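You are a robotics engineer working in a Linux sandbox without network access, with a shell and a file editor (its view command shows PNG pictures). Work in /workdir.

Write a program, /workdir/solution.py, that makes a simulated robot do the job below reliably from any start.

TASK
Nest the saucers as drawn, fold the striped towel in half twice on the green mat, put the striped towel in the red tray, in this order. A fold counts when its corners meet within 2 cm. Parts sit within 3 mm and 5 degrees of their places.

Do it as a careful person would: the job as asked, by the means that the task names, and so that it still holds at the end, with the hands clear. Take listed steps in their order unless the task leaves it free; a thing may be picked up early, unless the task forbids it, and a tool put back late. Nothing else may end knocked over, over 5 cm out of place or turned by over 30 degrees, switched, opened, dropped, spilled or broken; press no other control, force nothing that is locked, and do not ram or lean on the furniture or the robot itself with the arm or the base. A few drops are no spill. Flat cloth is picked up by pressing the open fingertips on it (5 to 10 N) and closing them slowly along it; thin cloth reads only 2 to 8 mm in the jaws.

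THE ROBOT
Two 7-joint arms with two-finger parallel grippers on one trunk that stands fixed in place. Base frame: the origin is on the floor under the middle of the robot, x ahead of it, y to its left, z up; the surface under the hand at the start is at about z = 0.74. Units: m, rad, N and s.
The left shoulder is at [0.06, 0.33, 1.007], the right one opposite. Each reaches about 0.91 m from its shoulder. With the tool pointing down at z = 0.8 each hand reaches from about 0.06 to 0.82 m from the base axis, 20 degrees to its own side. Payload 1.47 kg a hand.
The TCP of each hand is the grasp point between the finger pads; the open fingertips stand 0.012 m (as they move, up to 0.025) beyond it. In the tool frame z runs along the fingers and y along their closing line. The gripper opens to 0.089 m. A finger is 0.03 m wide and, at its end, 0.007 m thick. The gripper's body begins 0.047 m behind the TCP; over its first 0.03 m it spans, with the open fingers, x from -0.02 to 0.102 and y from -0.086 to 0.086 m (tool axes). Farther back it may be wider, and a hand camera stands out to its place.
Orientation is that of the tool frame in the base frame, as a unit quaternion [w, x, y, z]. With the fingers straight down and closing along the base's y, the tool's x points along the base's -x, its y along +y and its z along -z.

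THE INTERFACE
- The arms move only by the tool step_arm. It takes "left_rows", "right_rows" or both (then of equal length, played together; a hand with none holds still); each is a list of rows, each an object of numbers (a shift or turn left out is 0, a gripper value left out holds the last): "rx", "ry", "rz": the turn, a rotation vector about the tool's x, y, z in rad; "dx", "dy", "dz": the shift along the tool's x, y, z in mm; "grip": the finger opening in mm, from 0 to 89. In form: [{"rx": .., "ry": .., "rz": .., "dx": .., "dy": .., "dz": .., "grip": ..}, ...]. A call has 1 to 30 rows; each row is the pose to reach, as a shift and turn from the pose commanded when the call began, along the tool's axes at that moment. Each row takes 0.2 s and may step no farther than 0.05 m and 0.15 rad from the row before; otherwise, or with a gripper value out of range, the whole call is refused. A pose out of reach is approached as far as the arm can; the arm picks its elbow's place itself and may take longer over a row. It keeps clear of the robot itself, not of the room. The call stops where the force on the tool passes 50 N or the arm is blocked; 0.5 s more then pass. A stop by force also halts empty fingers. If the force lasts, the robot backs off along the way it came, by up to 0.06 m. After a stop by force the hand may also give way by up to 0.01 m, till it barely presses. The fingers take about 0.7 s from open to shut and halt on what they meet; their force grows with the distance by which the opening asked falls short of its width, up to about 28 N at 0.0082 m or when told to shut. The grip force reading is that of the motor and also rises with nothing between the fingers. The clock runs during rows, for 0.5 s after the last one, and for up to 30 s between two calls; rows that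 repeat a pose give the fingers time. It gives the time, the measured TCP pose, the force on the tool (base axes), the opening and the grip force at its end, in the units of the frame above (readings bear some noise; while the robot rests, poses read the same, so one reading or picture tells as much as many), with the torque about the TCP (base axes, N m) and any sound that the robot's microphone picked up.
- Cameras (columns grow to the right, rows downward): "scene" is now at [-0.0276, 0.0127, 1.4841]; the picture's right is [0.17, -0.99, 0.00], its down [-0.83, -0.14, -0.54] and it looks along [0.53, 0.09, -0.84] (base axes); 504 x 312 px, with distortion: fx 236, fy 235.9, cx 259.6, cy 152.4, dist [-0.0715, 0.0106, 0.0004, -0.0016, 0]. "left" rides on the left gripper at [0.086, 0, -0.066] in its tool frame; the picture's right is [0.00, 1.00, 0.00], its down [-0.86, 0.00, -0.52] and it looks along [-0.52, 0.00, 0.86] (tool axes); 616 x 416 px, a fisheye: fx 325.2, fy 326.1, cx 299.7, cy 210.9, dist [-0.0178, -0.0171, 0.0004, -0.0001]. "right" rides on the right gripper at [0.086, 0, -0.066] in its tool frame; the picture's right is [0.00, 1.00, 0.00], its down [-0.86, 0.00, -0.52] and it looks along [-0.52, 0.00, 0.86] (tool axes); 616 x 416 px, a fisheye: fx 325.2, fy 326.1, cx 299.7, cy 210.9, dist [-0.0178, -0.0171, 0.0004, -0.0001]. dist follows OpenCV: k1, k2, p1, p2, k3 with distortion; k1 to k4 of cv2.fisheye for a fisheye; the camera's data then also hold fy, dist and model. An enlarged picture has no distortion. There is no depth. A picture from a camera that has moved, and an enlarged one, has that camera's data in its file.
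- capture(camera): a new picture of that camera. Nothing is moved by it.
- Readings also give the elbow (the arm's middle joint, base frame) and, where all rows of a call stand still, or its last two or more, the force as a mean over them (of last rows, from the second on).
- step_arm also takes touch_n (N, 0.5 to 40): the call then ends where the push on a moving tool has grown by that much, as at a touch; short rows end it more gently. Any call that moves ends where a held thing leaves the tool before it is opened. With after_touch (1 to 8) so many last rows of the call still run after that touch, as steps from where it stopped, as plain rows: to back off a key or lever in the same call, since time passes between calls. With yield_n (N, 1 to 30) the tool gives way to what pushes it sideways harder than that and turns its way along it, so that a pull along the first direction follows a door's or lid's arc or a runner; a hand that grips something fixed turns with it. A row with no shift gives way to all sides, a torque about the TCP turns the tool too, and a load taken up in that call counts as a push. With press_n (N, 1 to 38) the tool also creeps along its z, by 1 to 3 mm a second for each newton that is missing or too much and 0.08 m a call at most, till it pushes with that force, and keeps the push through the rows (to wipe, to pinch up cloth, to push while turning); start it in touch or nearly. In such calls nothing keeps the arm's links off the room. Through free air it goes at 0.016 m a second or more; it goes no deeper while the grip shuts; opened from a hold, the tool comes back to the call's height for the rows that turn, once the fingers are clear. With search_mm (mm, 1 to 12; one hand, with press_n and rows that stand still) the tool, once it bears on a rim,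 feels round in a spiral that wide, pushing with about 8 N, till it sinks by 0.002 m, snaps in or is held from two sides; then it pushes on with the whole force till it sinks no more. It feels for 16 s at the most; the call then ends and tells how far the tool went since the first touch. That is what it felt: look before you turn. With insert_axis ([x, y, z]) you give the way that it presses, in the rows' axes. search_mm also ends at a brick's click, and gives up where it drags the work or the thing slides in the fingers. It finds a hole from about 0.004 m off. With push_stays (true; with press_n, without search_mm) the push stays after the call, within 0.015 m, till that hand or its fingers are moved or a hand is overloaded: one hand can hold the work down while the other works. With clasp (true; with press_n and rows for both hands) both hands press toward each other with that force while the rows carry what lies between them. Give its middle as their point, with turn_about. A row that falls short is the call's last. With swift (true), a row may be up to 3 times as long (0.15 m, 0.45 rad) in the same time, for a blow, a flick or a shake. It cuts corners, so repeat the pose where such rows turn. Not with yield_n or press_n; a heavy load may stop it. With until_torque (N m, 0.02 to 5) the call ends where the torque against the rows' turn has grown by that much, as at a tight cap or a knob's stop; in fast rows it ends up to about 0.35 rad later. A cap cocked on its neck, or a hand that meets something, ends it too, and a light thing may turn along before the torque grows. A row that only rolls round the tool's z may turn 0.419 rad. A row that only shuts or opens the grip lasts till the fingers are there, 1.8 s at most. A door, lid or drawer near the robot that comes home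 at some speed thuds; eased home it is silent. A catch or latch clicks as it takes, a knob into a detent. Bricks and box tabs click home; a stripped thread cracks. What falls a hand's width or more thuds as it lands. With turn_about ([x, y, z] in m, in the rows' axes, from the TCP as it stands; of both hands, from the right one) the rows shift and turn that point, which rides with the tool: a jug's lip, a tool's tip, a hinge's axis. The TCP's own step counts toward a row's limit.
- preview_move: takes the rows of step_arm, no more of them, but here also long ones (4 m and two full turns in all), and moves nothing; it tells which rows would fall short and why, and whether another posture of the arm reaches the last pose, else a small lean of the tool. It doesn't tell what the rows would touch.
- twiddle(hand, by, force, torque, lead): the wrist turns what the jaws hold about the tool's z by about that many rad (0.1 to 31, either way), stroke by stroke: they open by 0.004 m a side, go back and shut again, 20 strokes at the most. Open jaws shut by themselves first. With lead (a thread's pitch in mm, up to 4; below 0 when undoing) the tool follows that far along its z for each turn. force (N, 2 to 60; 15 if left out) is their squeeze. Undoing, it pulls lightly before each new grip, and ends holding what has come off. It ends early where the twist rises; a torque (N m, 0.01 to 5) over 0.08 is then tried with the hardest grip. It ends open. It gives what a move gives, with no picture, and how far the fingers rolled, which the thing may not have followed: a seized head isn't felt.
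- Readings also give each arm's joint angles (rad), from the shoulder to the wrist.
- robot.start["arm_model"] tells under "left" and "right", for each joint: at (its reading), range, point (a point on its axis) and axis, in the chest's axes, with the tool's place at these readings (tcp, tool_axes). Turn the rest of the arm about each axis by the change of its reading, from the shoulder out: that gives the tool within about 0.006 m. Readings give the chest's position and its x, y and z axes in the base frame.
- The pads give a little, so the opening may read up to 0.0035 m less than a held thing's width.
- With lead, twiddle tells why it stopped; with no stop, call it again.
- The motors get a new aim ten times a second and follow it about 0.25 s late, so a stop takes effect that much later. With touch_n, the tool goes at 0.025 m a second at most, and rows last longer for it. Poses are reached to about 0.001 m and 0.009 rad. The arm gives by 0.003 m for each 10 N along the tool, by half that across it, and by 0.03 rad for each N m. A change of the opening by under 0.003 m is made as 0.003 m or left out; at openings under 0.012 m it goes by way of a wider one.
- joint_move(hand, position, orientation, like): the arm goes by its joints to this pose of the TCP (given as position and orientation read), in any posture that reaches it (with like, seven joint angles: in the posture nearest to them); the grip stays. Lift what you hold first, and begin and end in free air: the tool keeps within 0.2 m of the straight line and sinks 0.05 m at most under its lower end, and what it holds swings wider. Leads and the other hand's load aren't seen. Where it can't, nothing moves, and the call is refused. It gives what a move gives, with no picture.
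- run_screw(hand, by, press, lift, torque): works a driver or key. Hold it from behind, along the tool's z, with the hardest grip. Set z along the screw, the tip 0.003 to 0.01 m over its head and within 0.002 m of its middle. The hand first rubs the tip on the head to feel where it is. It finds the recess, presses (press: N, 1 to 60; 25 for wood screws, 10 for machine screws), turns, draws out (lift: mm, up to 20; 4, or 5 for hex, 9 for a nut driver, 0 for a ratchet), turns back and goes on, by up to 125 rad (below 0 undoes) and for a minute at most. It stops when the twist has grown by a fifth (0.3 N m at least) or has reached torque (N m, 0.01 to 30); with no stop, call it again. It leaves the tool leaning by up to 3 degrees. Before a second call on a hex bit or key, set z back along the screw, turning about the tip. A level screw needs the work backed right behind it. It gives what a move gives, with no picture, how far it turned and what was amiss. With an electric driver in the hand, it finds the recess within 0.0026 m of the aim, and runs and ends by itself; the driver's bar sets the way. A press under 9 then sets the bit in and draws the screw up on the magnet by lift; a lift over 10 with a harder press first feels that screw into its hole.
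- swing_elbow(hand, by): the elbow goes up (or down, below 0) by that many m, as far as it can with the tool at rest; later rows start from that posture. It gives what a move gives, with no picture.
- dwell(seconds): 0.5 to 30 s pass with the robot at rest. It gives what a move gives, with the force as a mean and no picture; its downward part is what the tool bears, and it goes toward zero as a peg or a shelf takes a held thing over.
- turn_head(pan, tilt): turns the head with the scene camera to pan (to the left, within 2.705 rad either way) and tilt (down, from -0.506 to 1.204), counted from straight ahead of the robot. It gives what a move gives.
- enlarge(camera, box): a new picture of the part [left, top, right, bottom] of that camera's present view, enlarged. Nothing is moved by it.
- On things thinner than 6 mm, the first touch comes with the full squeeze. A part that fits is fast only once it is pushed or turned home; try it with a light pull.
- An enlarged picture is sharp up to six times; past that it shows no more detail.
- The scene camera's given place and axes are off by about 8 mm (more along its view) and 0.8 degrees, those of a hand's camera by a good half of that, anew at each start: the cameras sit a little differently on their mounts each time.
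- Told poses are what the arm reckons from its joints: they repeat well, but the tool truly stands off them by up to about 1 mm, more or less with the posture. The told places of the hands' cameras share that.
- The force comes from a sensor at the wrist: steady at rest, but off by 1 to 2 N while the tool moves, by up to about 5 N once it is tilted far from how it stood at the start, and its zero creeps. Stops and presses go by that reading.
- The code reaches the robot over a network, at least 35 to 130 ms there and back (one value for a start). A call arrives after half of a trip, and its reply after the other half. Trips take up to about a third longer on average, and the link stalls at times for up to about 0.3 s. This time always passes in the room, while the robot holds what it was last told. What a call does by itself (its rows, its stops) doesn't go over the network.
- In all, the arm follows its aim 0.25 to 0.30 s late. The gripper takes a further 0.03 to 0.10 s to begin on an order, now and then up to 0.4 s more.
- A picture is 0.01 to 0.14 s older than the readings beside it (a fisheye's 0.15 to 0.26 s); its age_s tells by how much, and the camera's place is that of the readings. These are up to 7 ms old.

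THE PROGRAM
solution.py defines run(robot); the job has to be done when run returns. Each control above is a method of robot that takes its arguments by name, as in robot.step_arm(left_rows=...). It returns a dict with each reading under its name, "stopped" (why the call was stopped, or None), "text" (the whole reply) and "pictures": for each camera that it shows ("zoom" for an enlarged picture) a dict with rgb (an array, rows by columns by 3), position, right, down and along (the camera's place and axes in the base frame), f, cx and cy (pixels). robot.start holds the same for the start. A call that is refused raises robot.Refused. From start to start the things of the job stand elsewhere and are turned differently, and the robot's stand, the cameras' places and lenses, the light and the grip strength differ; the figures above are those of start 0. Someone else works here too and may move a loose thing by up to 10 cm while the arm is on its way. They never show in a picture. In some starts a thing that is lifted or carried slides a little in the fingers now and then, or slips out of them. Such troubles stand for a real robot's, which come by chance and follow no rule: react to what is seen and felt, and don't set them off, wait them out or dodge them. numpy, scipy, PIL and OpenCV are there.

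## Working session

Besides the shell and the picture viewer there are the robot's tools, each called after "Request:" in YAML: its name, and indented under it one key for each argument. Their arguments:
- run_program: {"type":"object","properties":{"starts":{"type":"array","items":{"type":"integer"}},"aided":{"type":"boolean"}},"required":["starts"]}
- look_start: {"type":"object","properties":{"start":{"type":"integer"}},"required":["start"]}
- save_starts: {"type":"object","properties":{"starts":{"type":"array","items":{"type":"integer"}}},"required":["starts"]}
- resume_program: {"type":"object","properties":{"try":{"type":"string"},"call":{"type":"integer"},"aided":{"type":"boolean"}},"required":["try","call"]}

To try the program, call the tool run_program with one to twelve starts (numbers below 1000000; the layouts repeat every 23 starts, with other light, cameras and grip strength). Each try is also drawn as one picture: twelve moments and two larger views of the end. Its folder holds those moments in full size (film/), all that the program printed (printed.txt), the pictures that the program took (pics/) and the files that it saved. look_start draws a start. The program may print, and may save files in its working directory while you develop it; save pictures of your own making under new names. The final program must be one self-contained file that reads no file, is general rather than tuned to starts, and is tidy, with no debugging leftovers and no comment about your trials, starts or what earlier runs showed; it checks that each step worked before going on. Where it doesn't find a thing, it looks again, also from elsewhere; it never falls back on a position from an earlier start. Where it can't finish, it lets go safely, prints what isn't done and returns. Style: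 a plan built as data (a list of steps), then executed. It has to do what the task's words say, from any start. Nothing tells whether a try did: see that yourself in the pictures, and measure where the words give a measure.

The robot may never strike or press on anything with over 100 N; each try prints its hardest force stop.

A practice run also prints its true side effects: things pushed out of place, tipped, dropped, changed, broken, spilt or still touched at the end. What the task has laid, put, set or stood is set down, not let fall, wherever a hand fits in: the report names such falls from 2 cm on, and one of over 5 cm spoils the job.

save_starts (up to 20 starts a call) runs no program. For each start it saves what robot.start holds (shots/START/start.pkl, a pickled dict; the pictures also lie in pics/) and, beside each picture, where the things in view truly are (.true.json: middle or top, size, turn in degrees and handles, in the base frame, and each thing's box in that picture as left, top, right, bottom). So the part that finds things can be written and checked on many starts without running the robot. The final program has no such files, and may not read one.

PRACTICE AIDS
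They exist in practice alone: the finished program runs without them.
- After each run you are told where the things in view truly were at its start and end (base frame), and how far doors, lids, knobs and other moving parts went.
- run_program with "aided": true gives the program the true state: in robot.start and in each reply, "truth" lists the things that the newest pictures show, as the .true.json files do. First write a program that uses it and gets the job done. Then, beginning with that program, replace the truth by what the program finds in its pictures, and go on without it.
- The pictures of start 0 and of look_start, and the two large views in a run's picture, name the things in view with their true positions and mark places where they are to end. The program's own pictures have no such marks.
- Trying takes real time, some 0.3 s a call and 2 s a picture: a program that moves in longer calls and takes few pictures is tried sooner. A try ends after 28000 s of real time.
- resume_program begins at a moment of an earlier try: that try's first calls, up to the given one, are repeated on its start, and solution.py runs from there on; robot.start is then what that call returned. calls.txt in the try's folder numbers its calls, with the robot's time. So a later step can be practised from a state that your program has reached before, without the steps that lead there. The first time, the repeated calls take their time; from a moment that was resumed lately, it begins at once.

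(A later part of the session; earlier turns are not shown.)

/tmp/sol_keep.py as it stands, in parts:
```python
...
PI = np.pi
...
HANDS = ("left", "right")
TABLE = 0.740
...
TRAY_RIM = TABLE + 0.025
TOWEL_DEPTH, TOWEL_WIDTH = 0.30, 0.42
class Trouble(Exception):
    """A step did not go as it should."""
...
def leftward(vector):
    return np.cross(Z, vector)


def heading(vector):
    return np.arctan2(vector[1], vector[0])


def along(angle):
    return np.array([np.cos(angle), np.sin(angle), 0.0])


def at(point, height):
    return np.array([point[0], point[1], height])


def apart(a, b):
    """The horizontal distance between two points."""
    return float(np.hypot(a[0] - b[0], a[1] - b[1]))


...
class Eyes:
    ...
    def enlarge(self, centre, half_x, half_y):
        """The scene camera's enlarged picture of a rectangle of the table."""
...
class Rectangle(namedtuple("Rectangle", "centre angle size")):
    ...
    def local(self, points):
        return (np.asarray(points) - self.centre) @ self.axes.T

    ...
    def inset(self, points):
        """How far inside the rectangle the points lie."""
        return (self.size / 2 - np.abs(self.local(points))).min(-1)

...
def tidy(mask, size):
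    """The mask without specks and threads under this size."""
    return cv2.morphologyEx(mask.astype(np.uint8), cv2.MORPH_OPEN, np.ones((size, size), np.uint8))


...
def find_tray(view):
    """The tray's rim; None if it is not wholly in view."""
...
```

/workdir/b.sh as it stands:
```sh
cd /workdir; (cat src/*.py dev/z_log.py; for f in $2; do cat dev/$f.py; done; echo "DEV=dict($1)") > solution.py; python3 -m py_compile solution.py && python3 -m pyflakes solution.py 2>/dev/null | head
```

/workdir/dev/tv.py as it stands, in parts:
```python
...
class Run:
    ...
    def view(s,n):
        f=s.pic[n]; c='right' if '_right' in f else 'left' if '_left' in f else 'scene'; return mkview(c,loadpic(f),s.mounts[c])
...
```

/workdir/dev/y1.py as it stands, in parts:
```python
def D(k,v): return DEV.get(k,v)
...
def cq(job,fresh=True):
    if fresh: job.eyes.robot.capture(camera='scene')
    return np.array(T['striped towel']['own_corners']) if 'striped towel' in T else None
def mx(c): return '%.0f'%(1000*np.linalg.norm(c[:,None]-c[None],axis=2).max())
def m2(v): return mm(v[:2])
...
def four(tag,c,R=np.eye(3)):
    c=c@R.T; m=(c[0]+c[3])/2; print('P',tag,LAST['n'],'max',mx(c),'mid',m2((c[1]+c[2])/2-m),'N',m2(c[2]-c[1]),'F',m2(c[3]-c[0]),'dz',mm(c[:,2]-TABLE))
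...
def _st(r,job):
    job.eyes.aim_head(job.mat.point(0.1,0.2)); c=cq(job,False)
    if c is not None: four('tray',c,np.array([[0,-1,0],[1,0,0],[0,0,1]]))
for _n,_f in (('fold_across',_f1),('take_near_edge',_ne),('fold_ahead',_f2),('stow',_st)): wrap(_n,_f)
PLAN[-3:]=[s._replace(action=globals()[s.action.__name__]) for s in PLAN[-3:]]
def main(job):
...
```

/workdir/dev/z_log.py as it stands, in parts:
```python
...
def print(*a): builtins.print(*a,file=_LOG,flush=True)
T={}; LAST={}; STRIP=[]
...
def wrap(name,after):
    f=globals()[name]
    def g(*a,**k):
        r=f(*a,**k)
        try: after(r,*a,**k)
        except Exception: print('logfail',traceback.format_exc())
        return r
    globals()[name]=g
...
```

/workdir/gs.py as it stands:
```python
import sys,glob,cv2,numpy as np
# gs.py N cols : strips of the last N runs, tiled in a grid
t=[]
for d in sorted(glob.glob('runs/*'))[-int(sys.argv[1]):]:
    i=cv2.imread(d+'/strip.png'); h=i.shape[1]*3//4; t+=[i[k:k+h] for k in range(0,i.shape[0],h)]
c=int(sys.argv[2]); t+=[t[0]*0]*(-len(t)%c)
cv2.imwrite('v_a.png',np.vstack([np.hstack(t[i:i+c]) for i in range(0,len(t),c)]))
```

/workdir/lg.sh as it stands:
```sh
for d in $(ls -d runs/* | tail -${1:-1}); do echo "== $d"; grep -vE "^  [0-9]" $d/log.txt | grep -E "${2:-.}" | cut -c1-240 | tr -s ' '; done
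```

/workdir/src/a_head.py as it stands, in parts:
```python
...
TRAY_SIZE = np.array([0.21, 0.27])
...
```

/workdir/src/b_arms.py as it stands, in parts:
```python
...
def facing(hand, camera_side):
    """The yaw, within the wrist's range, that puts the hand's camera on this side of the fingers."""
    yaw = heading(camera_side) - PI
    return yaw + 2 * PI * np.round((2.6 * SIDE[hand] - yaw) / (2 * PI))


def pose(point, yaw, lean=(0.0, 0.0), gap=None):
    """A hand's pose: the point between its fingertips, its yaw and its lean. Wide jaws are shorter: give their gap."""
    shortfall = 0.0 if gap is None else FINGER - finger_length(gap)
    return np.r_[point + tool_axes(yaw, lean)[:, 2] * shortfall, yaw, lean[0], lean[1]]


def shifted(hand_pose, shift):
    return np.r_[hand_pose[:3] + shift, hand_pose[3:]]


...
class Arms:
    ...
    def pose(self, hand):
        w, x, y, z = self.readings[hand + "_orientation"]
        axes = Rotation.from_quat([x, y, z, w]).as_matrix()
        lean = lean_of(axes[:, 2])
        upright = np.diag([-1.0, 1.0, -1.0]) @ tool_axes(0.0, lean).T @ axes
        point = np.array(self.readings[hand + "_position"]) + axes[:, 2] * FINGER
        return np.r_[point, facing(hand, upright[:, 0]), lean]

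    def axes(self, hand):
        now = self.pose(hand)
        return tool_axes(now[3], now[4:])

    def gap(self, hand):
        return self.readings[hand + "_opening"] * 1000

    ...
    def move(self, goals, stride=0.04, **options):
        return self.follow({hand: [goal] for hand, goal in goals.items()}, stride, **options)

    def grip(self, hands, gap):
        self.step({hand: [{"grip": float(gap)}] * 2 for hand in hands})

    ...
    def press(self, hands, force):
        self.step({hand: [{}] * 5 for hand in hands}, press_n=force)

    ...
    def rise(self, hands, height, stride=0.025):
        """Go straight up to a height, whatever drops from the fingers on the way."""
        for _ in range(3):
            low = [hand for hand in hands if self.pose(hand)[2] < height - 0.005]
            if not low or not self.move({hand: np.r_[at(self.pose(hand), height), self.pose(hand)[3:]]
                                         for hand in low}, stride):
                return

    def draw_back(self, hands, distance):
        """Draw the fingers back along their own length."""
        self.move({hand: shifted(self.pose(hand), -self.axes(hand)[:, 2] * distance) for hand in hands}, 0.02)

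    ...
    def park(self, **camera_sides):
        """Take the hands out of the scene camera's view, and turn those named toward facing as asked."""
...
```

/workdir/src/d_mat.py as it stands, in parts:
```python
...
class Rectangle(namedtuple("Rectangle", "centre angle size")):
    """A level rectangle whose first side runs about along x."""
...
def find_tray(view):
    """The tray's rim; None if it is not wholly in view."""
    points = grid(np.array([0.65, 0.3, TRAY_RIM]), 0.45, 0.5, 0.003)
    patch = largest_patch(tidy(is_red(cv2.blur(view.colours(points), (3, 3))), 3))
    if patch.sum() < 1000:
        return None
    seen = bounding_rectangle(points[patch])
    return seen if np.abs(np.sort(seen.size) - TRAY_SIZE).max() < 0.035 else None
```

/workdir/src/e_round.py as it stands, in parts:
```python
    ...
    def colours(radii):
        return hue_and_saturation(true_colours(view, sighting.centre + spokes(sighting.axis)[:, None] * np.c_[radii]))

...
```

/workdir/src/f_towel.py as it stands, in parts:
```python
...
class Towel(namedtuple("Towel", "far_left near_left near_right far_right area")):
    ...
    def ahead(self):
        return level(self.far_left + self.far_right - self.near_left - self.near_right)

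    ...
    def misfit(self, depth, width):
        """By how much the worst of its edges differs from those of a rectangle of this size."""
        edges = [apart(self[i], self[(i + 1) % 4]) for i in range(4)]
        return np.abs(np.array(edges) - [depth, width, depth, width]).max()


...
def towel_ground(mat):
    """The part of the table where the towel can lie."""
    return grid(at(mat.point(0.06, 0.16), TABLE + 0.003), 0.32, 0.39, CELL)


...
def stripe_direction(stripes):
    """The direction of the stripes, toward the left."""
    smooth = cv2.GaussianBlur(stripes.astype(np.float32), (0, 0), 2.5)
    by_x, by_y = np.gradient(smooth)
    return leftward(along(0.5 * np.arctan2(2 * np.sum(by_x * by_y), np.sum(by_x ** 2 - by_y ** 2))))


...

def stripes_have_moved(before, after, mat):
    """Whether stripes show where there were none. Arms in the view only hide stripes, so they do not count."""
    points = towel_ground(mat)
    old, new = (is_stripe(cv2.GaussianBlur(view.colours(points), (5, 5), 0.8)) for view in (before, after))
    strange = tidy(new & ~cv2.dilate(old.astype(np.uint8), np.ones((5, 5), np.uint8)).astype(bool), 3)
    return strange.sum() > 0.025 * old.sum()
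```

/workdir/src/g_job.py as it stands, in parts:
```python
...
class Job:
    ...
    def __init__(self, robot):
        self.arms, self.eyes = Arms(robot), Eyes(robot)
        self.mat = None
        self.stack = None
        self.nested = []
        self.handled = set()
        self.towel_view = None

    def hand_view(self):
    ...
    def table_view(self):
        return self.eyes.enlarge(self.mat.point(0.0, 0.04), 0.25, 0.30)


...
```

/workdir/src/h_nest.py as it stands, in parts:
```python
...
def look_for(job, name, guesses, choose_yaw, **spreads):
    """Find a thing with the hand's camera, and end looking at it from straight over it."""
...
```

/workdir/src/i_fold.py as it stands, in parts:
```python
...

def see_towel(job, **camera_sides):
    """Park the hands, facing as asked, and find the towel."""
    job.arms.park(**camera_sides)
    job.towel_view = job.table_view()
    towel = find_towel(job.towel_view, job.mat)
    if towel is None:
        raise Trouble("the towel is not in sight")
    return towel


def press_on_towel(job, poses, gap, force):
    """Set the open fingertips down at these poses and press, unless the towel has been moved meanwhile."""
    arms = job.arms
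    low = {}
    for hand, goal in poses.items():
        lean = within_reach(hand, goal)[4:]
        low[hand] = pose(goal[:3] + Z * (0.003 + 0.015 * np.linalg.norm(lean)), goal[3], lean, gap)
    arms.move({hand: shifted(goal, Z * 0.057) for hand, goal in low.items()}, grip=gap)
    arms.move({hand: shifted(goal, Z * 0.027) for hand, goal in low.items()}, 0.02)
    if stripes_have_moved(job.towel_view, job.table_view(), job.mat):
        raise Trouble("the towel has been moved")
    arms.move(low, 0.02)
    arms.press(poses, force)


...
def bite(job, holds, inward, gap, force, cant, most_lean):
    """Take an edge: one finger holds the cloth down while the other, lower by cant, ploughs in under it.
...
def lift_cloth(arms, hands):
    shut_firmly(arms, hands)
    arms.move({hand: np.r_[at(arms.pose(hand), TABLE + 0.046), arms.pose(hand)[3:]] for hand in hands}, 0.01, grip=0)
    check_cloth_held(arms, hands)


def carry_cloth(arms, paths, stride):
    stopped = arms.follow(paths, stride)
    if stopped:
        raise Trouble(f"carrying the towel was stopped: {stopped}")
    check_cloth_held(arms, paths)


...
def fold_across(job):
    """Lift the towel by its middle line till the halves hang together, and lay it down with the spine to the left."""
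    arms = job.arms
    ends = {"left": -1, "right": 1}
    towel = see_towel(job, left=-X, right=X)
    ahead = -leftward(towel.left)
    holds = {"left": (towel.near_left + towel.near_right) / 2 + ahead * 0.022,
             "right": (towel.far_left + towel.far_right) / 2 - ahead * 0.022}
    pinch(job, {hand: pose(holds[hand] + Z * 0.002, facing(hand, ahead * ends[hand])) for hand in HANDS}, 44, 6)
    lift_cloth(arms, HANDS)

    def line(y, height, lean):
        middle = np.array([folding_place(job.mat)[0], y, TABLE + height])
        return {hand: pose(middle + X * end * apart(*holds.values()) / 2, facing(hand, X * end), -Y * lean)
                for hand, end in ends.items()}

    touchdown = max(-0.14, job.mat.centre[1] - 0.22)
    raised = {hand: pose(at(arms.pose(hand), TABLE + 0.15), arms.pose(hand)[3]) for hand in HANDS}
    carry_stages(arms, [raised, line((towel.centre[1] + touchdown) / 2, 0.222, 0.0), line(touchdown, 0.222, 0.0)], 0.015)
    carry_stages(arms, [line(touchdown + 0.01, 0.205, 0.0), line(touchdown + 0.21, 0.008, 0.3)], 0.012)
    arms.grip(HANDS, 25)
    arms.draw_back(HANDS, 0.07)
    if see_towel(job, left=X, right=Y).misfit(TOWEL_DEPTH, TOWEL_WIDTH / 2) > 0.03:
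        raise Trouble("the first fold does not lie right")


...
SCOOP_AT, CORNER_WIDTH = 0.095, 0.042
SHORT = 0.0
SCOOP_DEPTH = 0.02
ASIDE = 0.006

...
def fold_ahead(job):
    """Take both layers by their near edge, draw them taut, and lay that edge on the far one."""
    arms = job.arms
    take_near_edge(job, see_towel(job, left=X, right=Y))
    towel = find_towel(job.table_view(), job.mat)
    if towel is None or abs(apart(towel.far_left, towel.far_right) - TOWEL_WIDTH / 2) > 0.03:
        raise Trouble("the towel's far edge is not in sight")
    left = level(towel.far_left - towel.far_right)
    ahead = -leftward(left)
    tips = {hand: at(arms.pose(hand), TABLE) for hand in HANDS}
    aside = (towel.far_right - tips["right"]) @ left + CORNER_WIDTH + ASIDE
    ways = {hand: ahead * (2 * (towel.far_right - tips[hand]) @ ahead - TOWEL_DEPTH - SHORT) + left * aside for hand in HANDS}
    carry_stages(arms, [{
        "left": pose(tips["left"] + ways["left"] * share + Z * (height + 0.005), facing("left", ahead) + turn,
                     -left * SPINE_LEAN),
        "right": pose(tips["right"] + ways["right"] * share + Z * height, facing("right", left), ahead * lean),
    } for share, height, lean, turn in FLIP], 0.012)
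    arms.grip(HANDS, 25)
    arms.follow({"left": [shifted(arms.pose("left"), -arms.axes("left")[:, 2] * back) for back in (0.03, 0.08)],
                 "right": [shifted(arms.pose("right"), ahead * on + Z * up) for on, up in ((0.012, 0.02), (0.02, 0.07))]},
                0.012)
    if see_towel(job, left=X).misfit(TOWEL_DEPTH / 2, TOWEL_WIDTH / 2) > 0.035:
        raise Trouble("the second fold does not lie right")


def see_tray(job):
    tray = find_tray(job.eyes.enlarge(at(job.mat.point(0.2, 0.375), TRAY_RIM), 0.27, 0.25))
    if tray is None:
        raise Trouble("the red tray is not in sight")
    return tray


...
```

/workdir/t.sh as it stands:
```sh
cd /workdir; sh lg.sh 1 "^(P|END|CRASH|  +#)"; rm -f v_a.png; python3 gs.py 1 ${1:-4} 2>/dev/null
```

```bash
cd /workdir; python3 - <<'E'
s=open('src/f_towel.py').read()
s=s.replace('''    """The direction of the stripes, toward the left."""''','''    """The direction of the stripes: toward the left or, once the towel has been turned for the tray, ahead."""''')
s=s.replace('''    return leftward(along(0.5 * np.arctan2(2 * np.sum(by_x * by_y), np.sum(by_x ** 2 - by_y ** 2))))''','''    direction = leftward(along(0.5 * np.arctan2(2 * np.sum(by_x * by_y), np.sum(by_x ** 2 - by_y ** 2))))
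    return direction if direction @ (X + Y) > 0 else -direction''')
a=s.index('def stripes_have_moved')
s=s[:a]+'''def has_moved(shows, before, after, points):
    """Whether a colour shows where it did not before. Arms in the view only hide things, so they do not count."""
    old, new = (shows(cv2.GaussianBlur(view.colours(points), (5, 5), 0.8)) for view in (before, after))
    strange = tidy(new & ~cv2.dilate(old.astype(np.uint8), np.ones((5, 5), np.uint8)).astype(bool), 3)
    return strange.sum() > 0.025 * old.sum()


'''
open('src/f_towel.py','w').write(s)

s=open('src/g_job.py').read()
s=s.replace('''        self.towel_view = None
''','''        self.watched = None
        self.towel_view = None
''').replace("return self.eyes.enlarge(self.mat.point(0.0, 0.04), 0.25, 0.30)","return self.eyes.enlarge(self.watched, 0.25, 0.30)")
open('src/g_job.py','w').write(s)

s=open('src/i_fold.py').read()
s=s.replace('''def see_towel(job, **camera_sides):
    """Park the hands, facing as asked, and find the towel."""
    job.arms.park(**camera_sides)
''','''def see_towel(job, around=(0.0, 0.04), **camera_sides):
    """Park the hands, facing as asked, and find the towel around a place, given from the mat's middle."""
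    job.arms.park(**camera_sides)
    job.watched = job.mat.point(*around)
''').replace("if stripes_have_moved(job.towel_view, job.table_view(), job.mat):","if has_moved(is_stripe, job.towel_view, job.table_view(), towel_ground(job.mat)):")
s=s.replace('''    """Lift the towel by its middle line till the halves hang together, and lay it down with the spine to the left."""
''','''    """Lift the towel by its middle line till the halves hang together, and lay it down with the spine to the left.

    The line is a little askew. That sets the upper half ahead by what it gains as the inner layer of the next fold."""
''').replace('''ahead * 0.022,
             "right": (towel.far_left + towel.far_right) / 2 - ahead * 0.022}''','''ahead * 0.022 + towel.left * SKEW[0],
             "right": (towel.far_left + towel.far_right) / 2 - ahead * 0.022 + towel.left * SKEW[1]}''').replace("SHORT = 0.0\n","SHORT = 0.0\nSKEW = (0.0014, -0.0034)\n")
s=s.replace('''    arms.draw_back(HANDS, 0.07)
    if see_towel(job, left=X, right=Y)''','''    arms.draw_back(HANDS, 0.07)
    arms.move({"left": shifted(arms.pose("left"), Y * 0.1)})
    if see_towel(job, left=X, right=Y)''').replace("if see_towel(job, left=X).misfit(TOWEL_DEPTH / 2","if see_towel(job, left=Y).misfit(TOWEL_DEPTH / 2")
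a=s.index('def see_tray')
s=s[:a]+'''# ---------------------------------------------------------------------------------------------- into the tray

BY_THE_TRAY = (0.12, 0.2)
WAIT_X = 0.75
PUSH = (0.008, 0.018)


def see_tray(job):
    """Find the tray; it may have been moved."""
    for half in (0.22, 0.35):
        tray = find_tray(job.eyes.enlarge(at(job.mat.point(0.2, 0.375), TRAY_RIM), half, half))
        if tray is not None:
            return tray
    raise Trouble("the red tray is not in sight")


def line_up(job):
    """Slide the folded towel, flat under the fingertips, till it lies beside the tray with its last fold toward it."""
    arms = job.arms
    for _ in range(3):
        towel, tray = see_towel(job, BY_THE_TRAY, left=Y), see_tray(job)
        place = at(tray.point(0.0, -0.225), TABLE)
        place[0] = min(place[0], WAIT_X)
        on_the_tray = tray.inset(towel[:4]).max() > 0.0
        if on_the_tray or (apart(towel.centre, place) < 0.015 and towel.left @ tray.axes[0] > np.cos(0.14)):
            return towel, tray
        press_on_towel(job, {"left": pose(towel.centre + Z * 0.006, facing("left", towel.left))}, 89, 5)
        for point in (towel.centre, place):
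            arms.move({"left": pose(at(point, arms.pose("left")[2]), facing("left", tray.axes[0]))}, 0.02, press_n=5)
    raise Trouble("the towel does not lie ready beside the tray")


def stow(job):
    """Draw the folded towel by its last fold over the tray's side wall, and push it back to even it at that wall."""
    arms = job.arms
    towel, tray = line_up(job)
    forward = leftward(towel.left)
    place = (towel.near_left + towel.near_right) / 2 - forward * 0.03
    bite(job, {"left": (place, facing("left", towel.left))}, -forward, 46, 9, 0.007, 0.18)
    lift_cloth(arms, ["left"])

    def over(left, height, lean=0.2):
        return pose(at(tray.point(0.0, left), TABLE + height), facing("left", tray.axes[0]), -tray.axes[1] * lean)

    way = [over(left, height) for left, height in ((-0.14, 0.06), (-0.06, 0.06), (-0.02, 0.045))
           if left > tray.local(place)[1]]
    carry_cloth(arms, {"left": way + [over(0.06, 0.04), over(0.06, 0.014, 0.6)]}, 0.02)
    for left in PUSH:
        carry_cloth(arms, {"left": [over(left, 0.014, 0.6)]}, 0.01)
    arms.grip(["left"], 22)
    arms.draw_back(["left"], 0.08)
    towel, tray = see_towel(job, (0.2, 0.375), left=-Y), see_tray(job)
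    if tray.inset(towel[:4]).min() < -0.02:
        raise Trouble("the towel does not lie in the tray")


def check_stack(job):
    """See that the stack still stands whole."""
    look_for(job, "lid", [job.stack.centre], lambda place: -PI / 2)
    job.arms.park()


'''
open('src/i_fold.py','w').write(s)
s=open('dev/y1.py').read()
s=s.replace("PLAN[-3:]=[s._replace","def _lu(r,job):\n    c=cq(job,False)\n    if c is not None: print('P lined',LAST['n'],'max',mx(c),m2(r[1].local(r[0].centre)),'rot %.0f'%np.degrees(heading(r[0].left)),'tray',m2(r[1].centre-T['red tray']['centre']) if 'red tray' in T else '')\nwrap('line_up',_lu)\nPLAN[-3:]=[s._replace")
s=s.replace("four('tray',c,np.array([[0,-1,0],[1,0,0],[0,0,1]]))","four('tray %.1f'%LAST.get('g',0),c,np.array([[0,-1,0],[1,0,0],[0,0,1]]))")
s=s.replace("def _lu(","wrap('lift_cloth',lambda r,a,h:LAST.update(g=a.gap('left')))\ndef _lu(")
open('dev/y1.py','w').write(s)
E
sh b.sh "$(cat dev/m9.txt),a=2" "r0 y1"
```

```text
(no output)
```

Request:
resume_program:
  try: "164_start9"
  call: 85
  aided: true

```text
start 9: the program ran to its end; ended at 225 s after 37 calls; force stops 0; side effects: none; picture: runs/173_start9/film.png
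truly, at the start (base frame, m): blue mixing saucer middle [0.3, -0.492, 0.755], turned 109.0 degrees; green mixing saucer middle [0.508, -0.407, 0.755], turned -90.0 degrees; yellow mixing saucer middle [0.422, -0.375, 0.755], turned -93.0 degrees; orange mixing saucer middle [0.5, -0.564, 0.753], turned -112.0 degrees; red mixing saucer middle [0.419, -0.503, 0.755], turned -90.0 degrees; saucer lid middle [0.329, -0.388, 0.76], turned 105.0 degrees; striped towel middle [0.38, 0.195, 0.739], its own corners [[0.461, 0.433, 0.708], [0.231, 0.356, 0.677], [0.301, -0.047, 0.742], [0.586, 0.045, 0.744]], 99% lying open; green mat top [0.475, -0.1, 0.74], turned -90.0 degrees; linen tray top [0.675, 0.275, 0.744], turned -90.0 degrees; saucer board middle [0.475, -0.455, 0.743], turned -90.0 degrees; saucer stand middle [0.605, -0.407, 0.753], turned -90.0 degrees
truly, at the end (base frame, m): blue mixing saucer middle [0.3, -0.492, 0.755], turned 109.0 degrees; green mixing saucer middle [0.508, -0.407, 0.755], turned -90.0 degrees; yellow mixing saucer middle [0.422, -0.375, 0.755], turned -93.0 degrees; orange mixing saucer middle [0.5, -0.564, 0.753], turned -112.0 degrees; red mixing saucer middle [0.419, -0.503, 0.755], turned -90.0 degrees; saucer lid middle [0.329, -0.388, 0.76], turned 105.0 degrees; striped towel middle [0.655, 0.246, 0.749], its own corners [[0.562, 0.175, 0.745], [0.552, 0.19, 0.756], [0.551, 0.174, 0.747], [0.547, 0.18, 0.747]], 26% lying open; green mat top [0.475, -0.1, 0.74], turned -90.0 degrees; linen tray top [0.675, 0.276, 0.744], turned -90.0 degrees; saucer board middle [0.475, -0.455, 0.743], turned -90.0 degrees; saucer stand middle [0.605, -0.407, 0.753], turned -90.0 degrees; red tray middle [0.675, 0.276, 0.752], turned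 -90.0 degrees
```

```bash
cd /workdir; sh t.sh 4
```

```text
== runs/173_start9
P lined 17 max 25 [3,-227] rot 3 tray [-10,-2]
P tray 7.9 37 max 21 mid [-5,-3] N [16,-1] F [-5,-15] dz [5,16,7,7]
```

```bash
cd /workdir; python3 - <<'E'
s=open('src/d_mat.py').read()
s=s.replace('''    """The tray's rim; None if it is not wholly in view."""''','''    """The tray's rim, placed by its far and left sides since the walls show at the others; None if it is not in view."""''')
s=s.replace('''    return seen if np.abs(np.sort(seen.size) - TRAY_SIZE).max() < 0.035 else None''','''    if np.abs(seen.size - TRAY_SIZE).max() > 0.04:
        return None
    return Rectangle(seen.point(*(seen.size - TRAY_SIZE) / 2), seen.angle, TRAY_SIZE)''')
open('src/d_mat.py','w').write(s)
E
sed -i 's/^TRAY_SIZE = .*/TRAY_SIZE = np.array([0.27, 0.21])/' src/a_head.py; sh b.sh "only='towel'" "y1 w3b"
```

```text
(no output)
```

Request:
run_program:
  starts: [18,21,13,6,12,8]
  aided: true

```text
start 18: the program ran to its end; ended at 251 s after 135 calls; force stops 0; side effects: none; picture: runs/174_start18/film.png
truly, at the start (base frame, m): blue mixing saucer middle [0.681, -0.308, 0.755], turned -4.0 degrees; green mixing saucer middle [0.431, -0.349, 0.755], turned -90.0 degrees; yellow mixing saucer middle [0.552, -0.143, 0.753], turned 69.0 degrees; orange mixing saucer middle [0.608, -0.303, 0.755], turned -90.0 degrees; red mixing saucer middle [0.521, -0.284, 0.755], turned -11.0 degrees; saucer lid middle [0.41, -0.181, 0.76], turned -141.0 degrees; striped towel middle [0.456, 0.402, 0.738], its own corners [[0.626, 0.605, 0.741], [0.329, 0.624, 0.723], [0.325, 0.209, 0.691], [0.587, 0.184, 0.744]], 95% lying open; green mat top [0.575, 0.1, 0.74], turned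 -90.0 degrees; linen tray top [0.775, 0.475, 0.744], turned -90.0 degrees; saucer board middle [0.575, -0.255, 0.743], turned -90.0 degrees; saucer stand middle [0.705, -0.207, 0.753], turned -90.0 degrees
truly, at the end (base frame, m): blue mixing saucer middle [0.681, -0.308, 0.755], turned -4.0 degrees; green mixing saucer middle [0.431, -0.349, 0.755], turned -90.0 degrees; yellow mixing saucer middle [0.551, -0.147, 0.753], turned 69.0 degrees; orange mixing saucer middle [0.608, -0.303, 0.755], turned -90.0 degrees; red mixing saucer middle [0.521, -0.284, 0.755], turned -11.0 degrees; saucer lid middle [0.41, -0.181, 0.76], turned -141.0 degrees; striped towel middle [0.78, 0.432, 0.749], its own corners [[0.683, 0.35, 0.745], [0.682, 0.368, 0.749], [0.688, 0.348, 0.748], [0.689, 0.348, 0.746]], 26% lying open; green mat top [0.575, 0.1, 0.74], turned -90.0 degrees; linen tray top [0.773, 0.431, 0.744], turned -91.0 degrees; saucer board middle [0.575, -0.255, 0.743], turned -90.0 degrees

start 21: the program ran to its end; ended at 217 s after 123 calls; force stops 0; side effects: none; picture: runs/174_start21/film.png
truly, at the start (base frame, m): blue mixing saucer middle [0.459, -0.485, 0.755], turned 10.0 degrees; green mixing saucer middle [0.604, -0.373, 0.755], turned 95.0 degrees; yellow mixing saucer middle [0.521, -0.348, 0.754], turned 60.0 degrees; orange mixing saucer middle [0.606, -0.464, 0.755], turned -19.0 degrees; red mixing saucer middle [0.557, -0.562, 0.754], turned 169.0 degrees; saucer lid middle [0.388, -0.344, 0.759], turned -23.0 degrees; striped towel middle [0.505, 0.208, 0.741], its own corners [[0.591, 0.43, 0.694], [0.323, 0.371, 0.712], [0.424, -0.033, 0.742], [0.708, 0.062, 0.744]], 100% lying open; green mat top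 [0.575, -0.1, 0.74], turned -90.0 degrees; linen tray top [0.775, 0.275, 0.744], turned -90.0 degrees; saucer board middle [0.575, -0.455, 0.743], turned -90.0 degrees
truly, at the end (base frame, m): blue mixing saucer middle [0.459, -0.485, 0.755], turned 10.0 degrees; green mixing saucer middle [0.604, -0.373, 0.755], turned 95.0 degrees; yellow mixing saucer middle [0.521, -0.348, 0.754], turned 60.0 degrees; orange mixing saucer middle [0.606, -0.464, 0.755], turned -19.0 degrees; red mixing saucer middle [0.557, -0.562, 0.754], turned 169.0 degrees; saucer lid middle [0.388, -0.344, 0.759], turned -23.0 degrees; striped towel middle [0.761, 0.249, 0.749], its own corners [[0.662, 0.175, 0.745], [0.657, 0.198, 0.75], [0.655, 0.177, 0.747], [0.655, 0.184, 0.746]], 27% lying open; green mat top [0.575, -0.1, 0.74], turned -90.0 degrees; linen tray top [0.775, 0.275, 0.744], turned -90.0 degrees; saucer board middle [0.575, -0.455, 0.743], turned -90.0 degrees; saucer stand middle [0.705, -0.407, 0.753], turned -90.0 degrees

start 13: the program ran to its end; ended at 256 s after 141 calls; force stops 0; side effects: none; picture: runs/174_start13/film.png
truly, at the start (base frame, m): blue mixing saucer middle [0.266, -0.488, 0.755], turned 103.0 degrees; green mixing saucer middle [0.461, -0.361, 0.755], turned -27.0 degrees; yellow mixing saucer middle [0.363, -0.389, 0.755], turned -35.0 degrees; orange mixing saucer middle [0.503, -0.523, 0.755], turned -64.0 degrees; red mixing saucer middle [0.362, -0.537, 0.755], turned 153.0 degrees; saucer lid middle [0.233, -0.381, 0.759], turned 87.0 degrees; striped towel middle [0.342, 0.168, 0.742], its own corners [[0.518, 0.355, 0.773], [0.231, 0.402, 0.741], [0.17, -0.015, 0.727], [0.462, -0.058, 0.744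]], 100% lying open; green mat top [0.425, -0.1, 0.74], turned -90.0 degrees; linen tray top [0.625, 0.275, 0.744], turned -90.0 degrees; saucer stand middle [0.555, -0.407, 0.753], turned -90.0 degrees; saucer board middle [0.425, -0.455, 0.743], turned -90.0 degrees; red tray middle [0.625, 0.275, 0.752], turned -90.0 degrees
truly, at the end (base frame, m): blue mixing saucer middle [0.266, -0.488, 0.755], turned 103.0 degrees; green mixing saucer middle [0.461, -0.361, 0.755], turned -27.0 degrees; yellow mixing saucer middle [0.363, -0.389, 0.755], turned -35.0 degrees; orange mixing saucer middle [0.503, -0.523, 0.755], turned -64.0 degrees; red mixing saucer middle [0.362, -0.537, 0.755], turned 153.0 degrees; saucer lid middle [0.233, -0.381, 0.759], turned 87.0 degrees; striped towel middle [0.616, 0.246, 0.749], its own corners [[0.527, 0.174, 0.745], [0.509, 0.197, 0.748], [0.515, 0.175, 0.747], [0.512, 0.176, 0.745]], 27% lying open; green mat top [0.425, -0.1, 0.74], turned -90.0 degrees; linen tray top [0.625, 0.275, 0.744], turned -90.0 degrees; saucer board middle [0.425, -0.455, 0.743], turned -90.0 degrees; saucer stand middle [0.555, -0.407, 0.753], turned -90.0 degrees; red tray middle [0.625, 0.275, 0.752], turned -90.0 degrees

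start 6: the program ran to its end; ended at 273 s after 155 calls; force stops 0; side effects: none; picture: runs/174_start6/film.png
truly, at the start (base frame, m): blue mixing saucer middle [0.29, -0.413, 0.753], turned 78.0 degrees; green mixing saucer middle [0.463, -0.311, 0.755], turned -106.0 degrees; yellow mixing saucer middle [0.37, -0.28, 0.755], turned -143.0 degrees; orange mixing saucer middle [0.528, -0.409, 0.754], turned 123.0 degrees; red mixing saucer middle [0.392, -0.403, 0.755], turned 78.0 degrees; saucer lid middle [0.248, -0.294, 0.76], turned 140.0 degrees; striped towel middle [0.306, 0.424, 0.728], its own corners [[0.482, 0.558, 0.664], [0.184, 0.556, 0.632], [0.178, 0.246, 0.684], [0.431, 0.212, 0.744]], 78% lying open; green mat top [0.425, 0.05, 0.74], turned -90.0 degrees; linen tray top [0.625, 0.425, 0.744], turned -90.0 degrees; saucer board middle [0.425, -0.305, 0.743], turned -90.0 degrees; saucer stand middle [0.555, -0.257, 0.753], turned -90.0 degrees; red tray middle [0.625, 0.425, 0.752], turned -90.0 degrees
truly, at the end (base frame, m): blue mixing saucer middle [0.29, -0.413, 0.753], turned 78.0 degrees; green mixing saucer middle [0.463, -0.311, 0.755], turned -106.0 degrees; yellow mixing saucer middle [0.37, -0.28, 0.755], turned -143.0 degrees; orange mixing saucer middle [0.528, -0.409, 0.754], turned 123.0 degrees; red mixing saucer middle [0.392, -0.403, 0.755], turned 78.0 degrees; saucer lid middle [0.248, -0.294, 0.76], turned 140.0 degrees; striped towel middle [0.618, 0.398, 0.749], its own corners [[0.516, 0.325, 0.745], [0.511, 0.351, 0.75], [0.513, 0.326, 0.747], [0.515, 0.331, 0.746]], 26% lying open; green mat top [0.425, 0.05, 0.74], turned -90.0 degrees; linen tray top [0.625, 0.425, 0.744],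 turned -90.0 degrees; saucer board middle [0.425, -0.305, 0.743], turned -90.0 degrees; red tray middle [0.625, 0.425, 0.752], turned -90.0 degrees; saucer stand middle [0.555, -0.257, 0.753], turned -90.0 degrees

start 12: the program ran to its end; ended at 217 s after 120 calls; force stops 0; side effects: none; picture: runs/174_start12/film.png
truly, at the start (base frame, m): blue mixing saucer middle [0.333, -0.539, 0.755], turned -45.0 degrees; green mixing saucer middle [0.508, -0.407, 0.755], turned -90.0 degrees; yellow mixing saucer middle [0.412, -0.339, 0.753], turned -173.0 degrees; orange mixing saucer middle [0.57, -0.517, 0.755], turned -19.0 degrees; red mixing saucer middle [0.473, -0.522, 0.755], turned -138.0 degrees; saucer lid middle [0.329, -0.356, 0.76], turned 109.0 degrees; striped towel middle [0.413, 0.191, 0.742], its own corners [[0.542, 0.421, 0.751], [0.246, 0.39, 0.741], [0.289, -0.03, 0.742], [0.586, 0.007, 0.744]], 100% lying open; green mat top [0.475, -0.1, 0.74], turned -90.0 degrees; linen tray top [0.675, 0.275, 0.744], turned -90.0 degrees; red tray middle [0.675, 0.275, 0.752], turned -90.0 degrees; saucer board middle [0.475, -0.455, 0.743], turned -90.0 degrees; saucer stand middle [0.605, -0.407, 0.753], turned -90.0 degrees
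truly, at the end (base frame, m): blue mixing saucer middle [0.333, -0.539, 0.755], turned -45.0 degrees; green mixing saucer middle [0.508, -0.407, 0.755], turned -90.0 degrees; yellow mixing saucer middle [0.412, -0.339, 0.753], turned -173.0 degrees; orange mixing saucer middle [0.57, -0.517, 0.755], turned -19.0 degrees; red mixing saucer middle [0.473, -0.522, 0.755], turned -138.0 degrees; saucer lid middle [0.329, -0.356, 0.76], turned 109.0 degrees; striped towel middle [0.666, 0.248, 0.749], its own corners [[0.562, 0.176, 0.745], [0.566, 0.191, 0.75], [0.564, 0.176, 0.747], [0.561, 0.185, 0.747]], 26% lying open; green mat top [0.475, -0.1, 0.74], turned -90.0 degrees; linen tray top [0.675, 0.275, 0.744], turned -90.0 degrees; saucer board middle [0.475, -0.455, 0.743], turned -90.0 degrees; saucer stand middle [0.605, -0.407, 0.753], turned -90.0 degrees; red tray middle [0.675, 0.275, 0.752], turned -90.0 degrees

start 8: the program ran to its end; ended at 243 s after 136 calls; force stops 0; side effects: none; picture: runs/174_start8/film.png
truly, at the start (base frame, m): blue mixing saucer middle [0.332, -0.445, 0.753], turned -29.0 degrees; green mixing saucer middle [0.563, -0.28, 0.755], turned -175.0 degrees; yellow mixing saucer middle [0.48, -0.24, 0.753], turned 180.0 degrees; orange mixing saucer middle [0.581, -0.447, 0.755], turned -161.0 degrees; red mixing saucer middle [0.473, -0.377, 0.755], turned -176.0 degrees; saucer lid middle [0.331, -0.29, 0.759], turned -99.0 degrees; striped towel middle [0.434, 0.366, 0.733], its own corners [[0.618, 0.511, 0.692], [0.325, 0.506, 0.637], [0.269, 0.19, 0.717], [0.556, 0.15, 0.744]], 85% lying open; green mat top [0.525, 0.0, 0.74], turned -90.0 degrees; linen tray top [0.725, 0.375, 0.744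], turned -90.0 degrees; saucer board middle [0.525, -0.355, 0.743], turned -90.0 degrees; saucer stand middle [0.655, -0.307, 0.753], turned -90.0 degrees; red tray middle [0.725, 0.375, 0.752], turned -90.0 degrees
truly, at the end (base frame, m): blue mixing saucer middle [0.332, -0.445, 0.753], turned -29.0 degrees; green mixing saucer middle [0.563, -0.28, 0.755], turned -175.0 degrees; yellow mixing saucer middle [0.48, -0.24, 0.753], turned 180.0 degrees; orange mixing saucer middle [0.581, -0.447, 0.755], turned -161.0 degrees; red mixing saucer middle [0.473, -0.377, 0.755], turned -176.0 degrees; saucer lid middle [0.331, -0.29, 0.759], turned -99.0 degrees; striped towel middle [0.721, 0.348, 0.749], its own corners [[0.619, 0.276, 0.745], [0.612, 0.302, 0.75], [0.617, 0.276, 0.746], [0.614, 0.287, 0.747]], 26% lying open; green mat top [0.525, 0.0, 0.74], turned -90.0 degrees; linen tray top [0.725, 0.375, 0.744], turned -90.0 degrees; saucer board middle [0.525, -0.355, 0.743], turned -90.0 degrees; saucer stand middle [0.655, -0.307, 0.753], turned -90.0 degrees; red tray middle [0.725, 0.375, 0.752], turned -90.0 degrees
```

```bash
cd /workdir; sh lg.sh 6 "^(P|CRASH|  +#|fold|put|spread|Not)"
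```

```text
== runs/174_start12
P f1 54 N [-4,-5] F [-2,0] at [324,-120]
P held 2.3 2.3 depth [18,27] w [45,47] F [-5,-2] viserr [4,-2]
P f2 86 max 17 mid [7,2] N [16,2] F [-4,-1] dz [1,6,1,3]
P lined 99 max 20 [4,-225] rot 3 tray [-1,-1]
P tray 3.2 119 max 16 mid [-3,3] N [15,-2] F [-9,-1] dz [5,10,7,7]
== runs/174_start13
P f1 74 N [-2,-5] F [-3,-12] at [336,-120]
P held 2.3 2.3 depth [17,28] w [47,50] F [-6,-13] viserr [0,-7]
P f2 106 max 24 mid [-4,-7] N [19,4] F [-7,-13] dz [1,4,2,1]
P lined 120 max 24 [4,-226] rot 2 tray [-2,-1]
P tray 10.4 140 max 29 mid [-11,-8] N [22,6] F [-2,-15] dz [5,8,7,5]
== runs/174_start18
P f1 57 N [3,-8] F [0,2] at [382,-95]
P held 2.3 2.3 depth [22,26] w [49,50] F [-1,2] viserr [4,-2]
P f2 89 max 14 mid [6,-3] N [13,2] F [1,6] dz [1,6,2,2]
P lined 114 max 19 [-31,-228] rot 1 tray [1,-3]
P tray 10.7 134 max 21 mid [-9,-1] N [20,6] F [2,6] dz [5,9,8,6]
== runs/174_start21
P f1 57 N [-1,-12] F [-2,-7] at [400,-114]
P held 2.4 2.4 depth [13,23] w [46,50] F [-6,-8] viserr [0,-5]
P f2 88 max 18 mid [5,-4] N [17,2] F [-6,-7] dz [1,6,1,2]
P lined 102 max 24 [-22,-227] rot 4 tray [-2,-1]
P tray 3.2 122 max 24 mid [-8,-3] N [21,-2] F [-9,-7] dz [5,10,7,6]
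== runs/174_start6
P f1 77 N [-2,-7] F [0,0] at [324,-119]
P held 2.4 2.4 depth [15,25] w [46,49] F [-4,-1] viserr [2,-2]
P f2 109 max 17 mid [4,-1] N [16,1] F [-4,-1] dz [1,6,1,2]
P lined 134 max 26 [-9,-230] rot -1 tray [1,-1]
P tray 2.8 154 max 27 mid [-11,-4] N [25,2] F [-6,-1] dz [5,10,7,6]
== runs/174_start8
P f1 58 N [-5,-3] F [-3,-1] at [336,-123]
P held 2.3 2.3 depth [18,27] w [45,47] F [-7,-2] viserr [3,-1]
P f2 90 max 19 mid [6,2] N [18,3] F [-6,-2] dz [1,5,1,3]
P lined 115 max 27 [-7,-226] rot 1 tray [0,1]
P tray 3.2 135 max 27 mid [-8,-2] N [26,5] F [-11,-5] dz [5,10,6,7]
```

```bash
cd /workdir; grep -n "SKEW" src/i_fold.py | cut -c1-150; cat > dev/y5.py <<'E'
def rz(a): return Rotation.from_euler('z',a).as_matrix()
def main(job):
    a=job.arms; t=see_towel(job,left=Y); four('start',cq(job)); c0=t.centre
    def pr(tag): four(tag,cq(job),rz(y0-a.pose('left')[3]))
    for off,side,G,F,moves in D('seq',()):
        yaw=facing('left',side); p=c0+X*off[0]+Y*off[1]
        a.move({'left':pose(p+Z*0.06,yaw,gap=G)},grip=G); a.move({'left':pose(p+Z*0.012,yaw,gap=G)},0.02); a.press(['left'],F); y0=a.pose('left')[3]; pr('press %s F%s'%(off,F))
        for dx,dy,dr,stride in moves:
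            a.move({'left':pose(at(p+X*dx+Y*dy,a.pose('left')[2]),yaw+dr)},stride,press_n=F); pr(' move %s'%((dx,dy,dr,stride),))
        a.rise(['left'],TABLE+0.06); pr(' up')
E
sh b.sh "$(cat dev/m11.txt),seq=[((0,0),Y,89,5,[(-0.12,0,0,0.02),(0,0,0,0.02),(0,0,-1.5,0.02),(0,0,0,0.02)]),((0.02,0),X,89,5,[(-0.12,0,0,0.02),(0,0,0,0.02),(0,0.1,0,0.02),(0,0,0,0.02),(0,0,-1.5,0.02),(0,0,0,0.02)])]" "r0 y1 y5"
```

```text
148:    holds = {"left": (towel.near_left + towel.near_right) / 2 + ahead * 0.022 + towel.left * SKEW[0],
149:             "right": (towel.far_left + towel.far_right) / 2 - ahead * 0.022 + towel.left * SKEW[1]}
174:SKEW = (0.0014, -0.0034)
```

Request:
resume_program:
  try: "164_start11"
  call: 106
  aided: true

```text
start 11: the program ran to its end; ended at 239 s after 38 calls; force stops 0; side effects: none; picture: runs/175_start11/film.png
truly, at the start (base frame, m): blue mixing saucer middle [0.276, -0.332, 0.755], turned -94.0 degrees; green mixing saucer middle [0.455, -0.153, 0.755], turned -150.0 degrees; yellow mixing saucer middle [0.358, -0.188, 0.755], turned -47.0 degrees; orange mixing saucer middle [0.546, -0.342, 0.755], turned 48.0 degrees; red mixing saucer middle [0.369, -0.303, 0.755], turned -90.0 degrees; saucer lid middle [0.252, -0.2, 0.76], turned 147.0 degrees; striped towel middle [0.317, 0.437, 0.736], its own corners [[0.423, 0.619, 0.666], [0.179, 0.617, 0.678], [0.212, 0.206, 0.742], [0.505, 0.268, 0.744]], 92% lying open; green mat top [0.425, 0.1, 0.74], turned -90.0 degrees; linen tray top [0.625, 0.475, 0.744], turned -90.0 degrees; saucer stand middle [0.555, -0.207, 0.753], turned -90.0 degrees; saucer board middle [0.425, -0.255, 0.743], turned -90.0 degrees; red tray middle [0.625, 0.475, 0.752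], turned -90.0 degrees
truly, at the end (base frame, m): blue mixing saucer middle [0.276, -0.332, 0.755], turned -94.0 degrees; green mixing saucer middle [0.455, -0.153, 0.755], turned -150.0 degrees; yellow mixing saucer middle [0.358, -0.188, 0.755], turned -47.0 degrees; orange mixing saucer middle [0.546, -0.342, 0.755], turned 48.0 degrees; red mixing saucer middle [0.369, -0.303, 0.755], turned -90.0 degrees; saucer lid middle [0.252, -0.2, 0.76], turned 147.0 degrees; striped towel middle [0.528, 0.007, 0.745], its own corners [[0.578, -0.106, 0.741], [0.566, -0.103, 0.746], [0.584, -0.107, 0.743], [0.574, -0.109, 0.743]], 27% lying open; green mat top [0.425, 0.1, 0.74], turned -90.0 degrees; linen tray top [0.625, 0.475, 0.744], turned -90.0 degrees; saucer stand middle [0.555, -0.207, 0.753], turned -90.0 degrees; saucer board middle [0.425, -0.255, 0.743], turned -90.0 degrees; saucer leaflet middle [0.879, 0.265, 0.873], turned -90.0 degrees
```

```bash
cd /workdir; sh t.sh 4 | cut -c1-100; awk '/STEP.*put the/{f=1} f' runs/174_start18/log.txt | grep -E "^  [0-9].* left" | tail -12 | cut -c1-110
```

```text
== runs/175_start11
P start 5 max 15 mid [-1,1] N [15,0] F [-4,-4] dz [1,6,3,3]
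P press (0, 0) F5 9 max 16 mid [-1,1] N [16,0] F [-4,-4] dz [1,6,3,3]
P move (-0.12, 0, 0, 0.02) 11 max 17 mid [-2,2] N [17,-1] F [-5,-4] dz [1,6,3,3]
P move (0, 0, 0, 0.02) 13 max 15 mid [-1,1] N [15,0] F [-4,-4] dz [1,6,3,3]
P move (0, 0, -1.5, 0.02) 15 max 18 mid [-2,1] N [17,3] F [-4,-4] dz [1,6,3,3]
P move (0, 0, 0, 0.02) 17 max 14 mid [0,2] N [14,-1] F [-3,-2] dz [1,6,3,3]
P up 20 max 15 mid [0,1] N [15,-1] F [-3,-3] dz [1,6,3,3]
P press (0.02, 0) F5 24 max 15 mid [1,1] N [14,-1] F [-3,-3] dz [1,6,2,3]
P move (-0.12, 0, 0, 0.02) 26 max 20 mid [-3,2] N [20,-1] F [-3,-3] dz [1,6,3,3]
P move (0, 0, 0, 0.02) 28 max 19 mid [-3,2] N [19,-1] F [-4,-3] dz [1,6,3,3]
P move (0, 0.1, 0, 0.02) 30 max 19 mid [-2,3] N [18,-5] F [-4,-3] dz [1,6,3,3]
P move (0, 0, 0, 0.02) 32 max 17 mid [-2,2] N [17,-2] F [-3,-3] dz [1,6,3,3]
P move (0, 0, -1.5, 0.02) 34 max 34 mid [-11,-2] N [33,8] F [-3,-3] dz [1,5,3,3]
P move (0, 0, 0, 0.02) 36 max 15 mid [0,2] N [14,-5] F [-4,-2] dz [1,6,3,3]
P up 38 max 19 mid [-1,2] N [18,-4] F [-4,-3] dz [1,6,3,3]
  118 t221.2 left [0.7505, 0.3148, 0.7675] F [0.3, 0.4, -0.3] op 0.0464 0.2 j [0.258, 0.037] 
  119 t222.8 left [0.7512, 0.3158, 0.7663] F [-4.5, 2.9, 9.0] op 0.0473 1.4 j [0.251, 0.045] 
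  120 t226.1 left [0.7528, 0.2968, 0.7671] F [-1.6, 3.6, 7.5] op 0.0111 27.7 j [0.279, 0.038] 
  122 t229.0 left [0.7508, 0.2942, 0.8039] F [0.0, 0.4, -0.5] op 0.0107 27.6 j [0.284, 0.045] 
  123 t234.3 left [0.7664, 0.5462, 0.7746] F [-0.6, -0.3, 5.3] op 0.0105 27.2 j [0.604, -0.747] 
  124 t236.2 left [0.769, 0.4962, 0.7746] F [-0.3, 2.5, 7.5] op 0.0105 26.6 j [0.548, -0.611] 
  125 t237.7 left [0.7685, 0.4967, 0.7744] F [-1.7, -3.3, 10.7] op 0.0105 26.4 j [0.565, -0.641] 
  126 t239.4 left [0.7693, 0.4974, 0.7761] F [1.1, 0.0, 3.0] op 0.0216 0.1 j [0.567, -0.644] 
  127 t241.3 left [0.7376, 0.5432, 0.8251] F [0.2, 0.0, -0.4] op 0.0216 0.1 j [0.565, -0.656] 
  128 t242.6 left [0.7376, 0.5443, 0.8883] F [0.0, 0.1, -0.1] op 0.0216 0.0 j [0.571, -0.595] 
  129 t247.1 left [0.3996, 0.4994, 1.0039] F [-0.1, 0.6, -0.1] op 0.0216 0.0 j [0.623, -2.258] 
  130 t248.8 left [0.4, 0.4997, 1.0038] F [-0.1, 0.6, 0.1] op 0.0216 0.1 j [-0.045, -2.016] 
```

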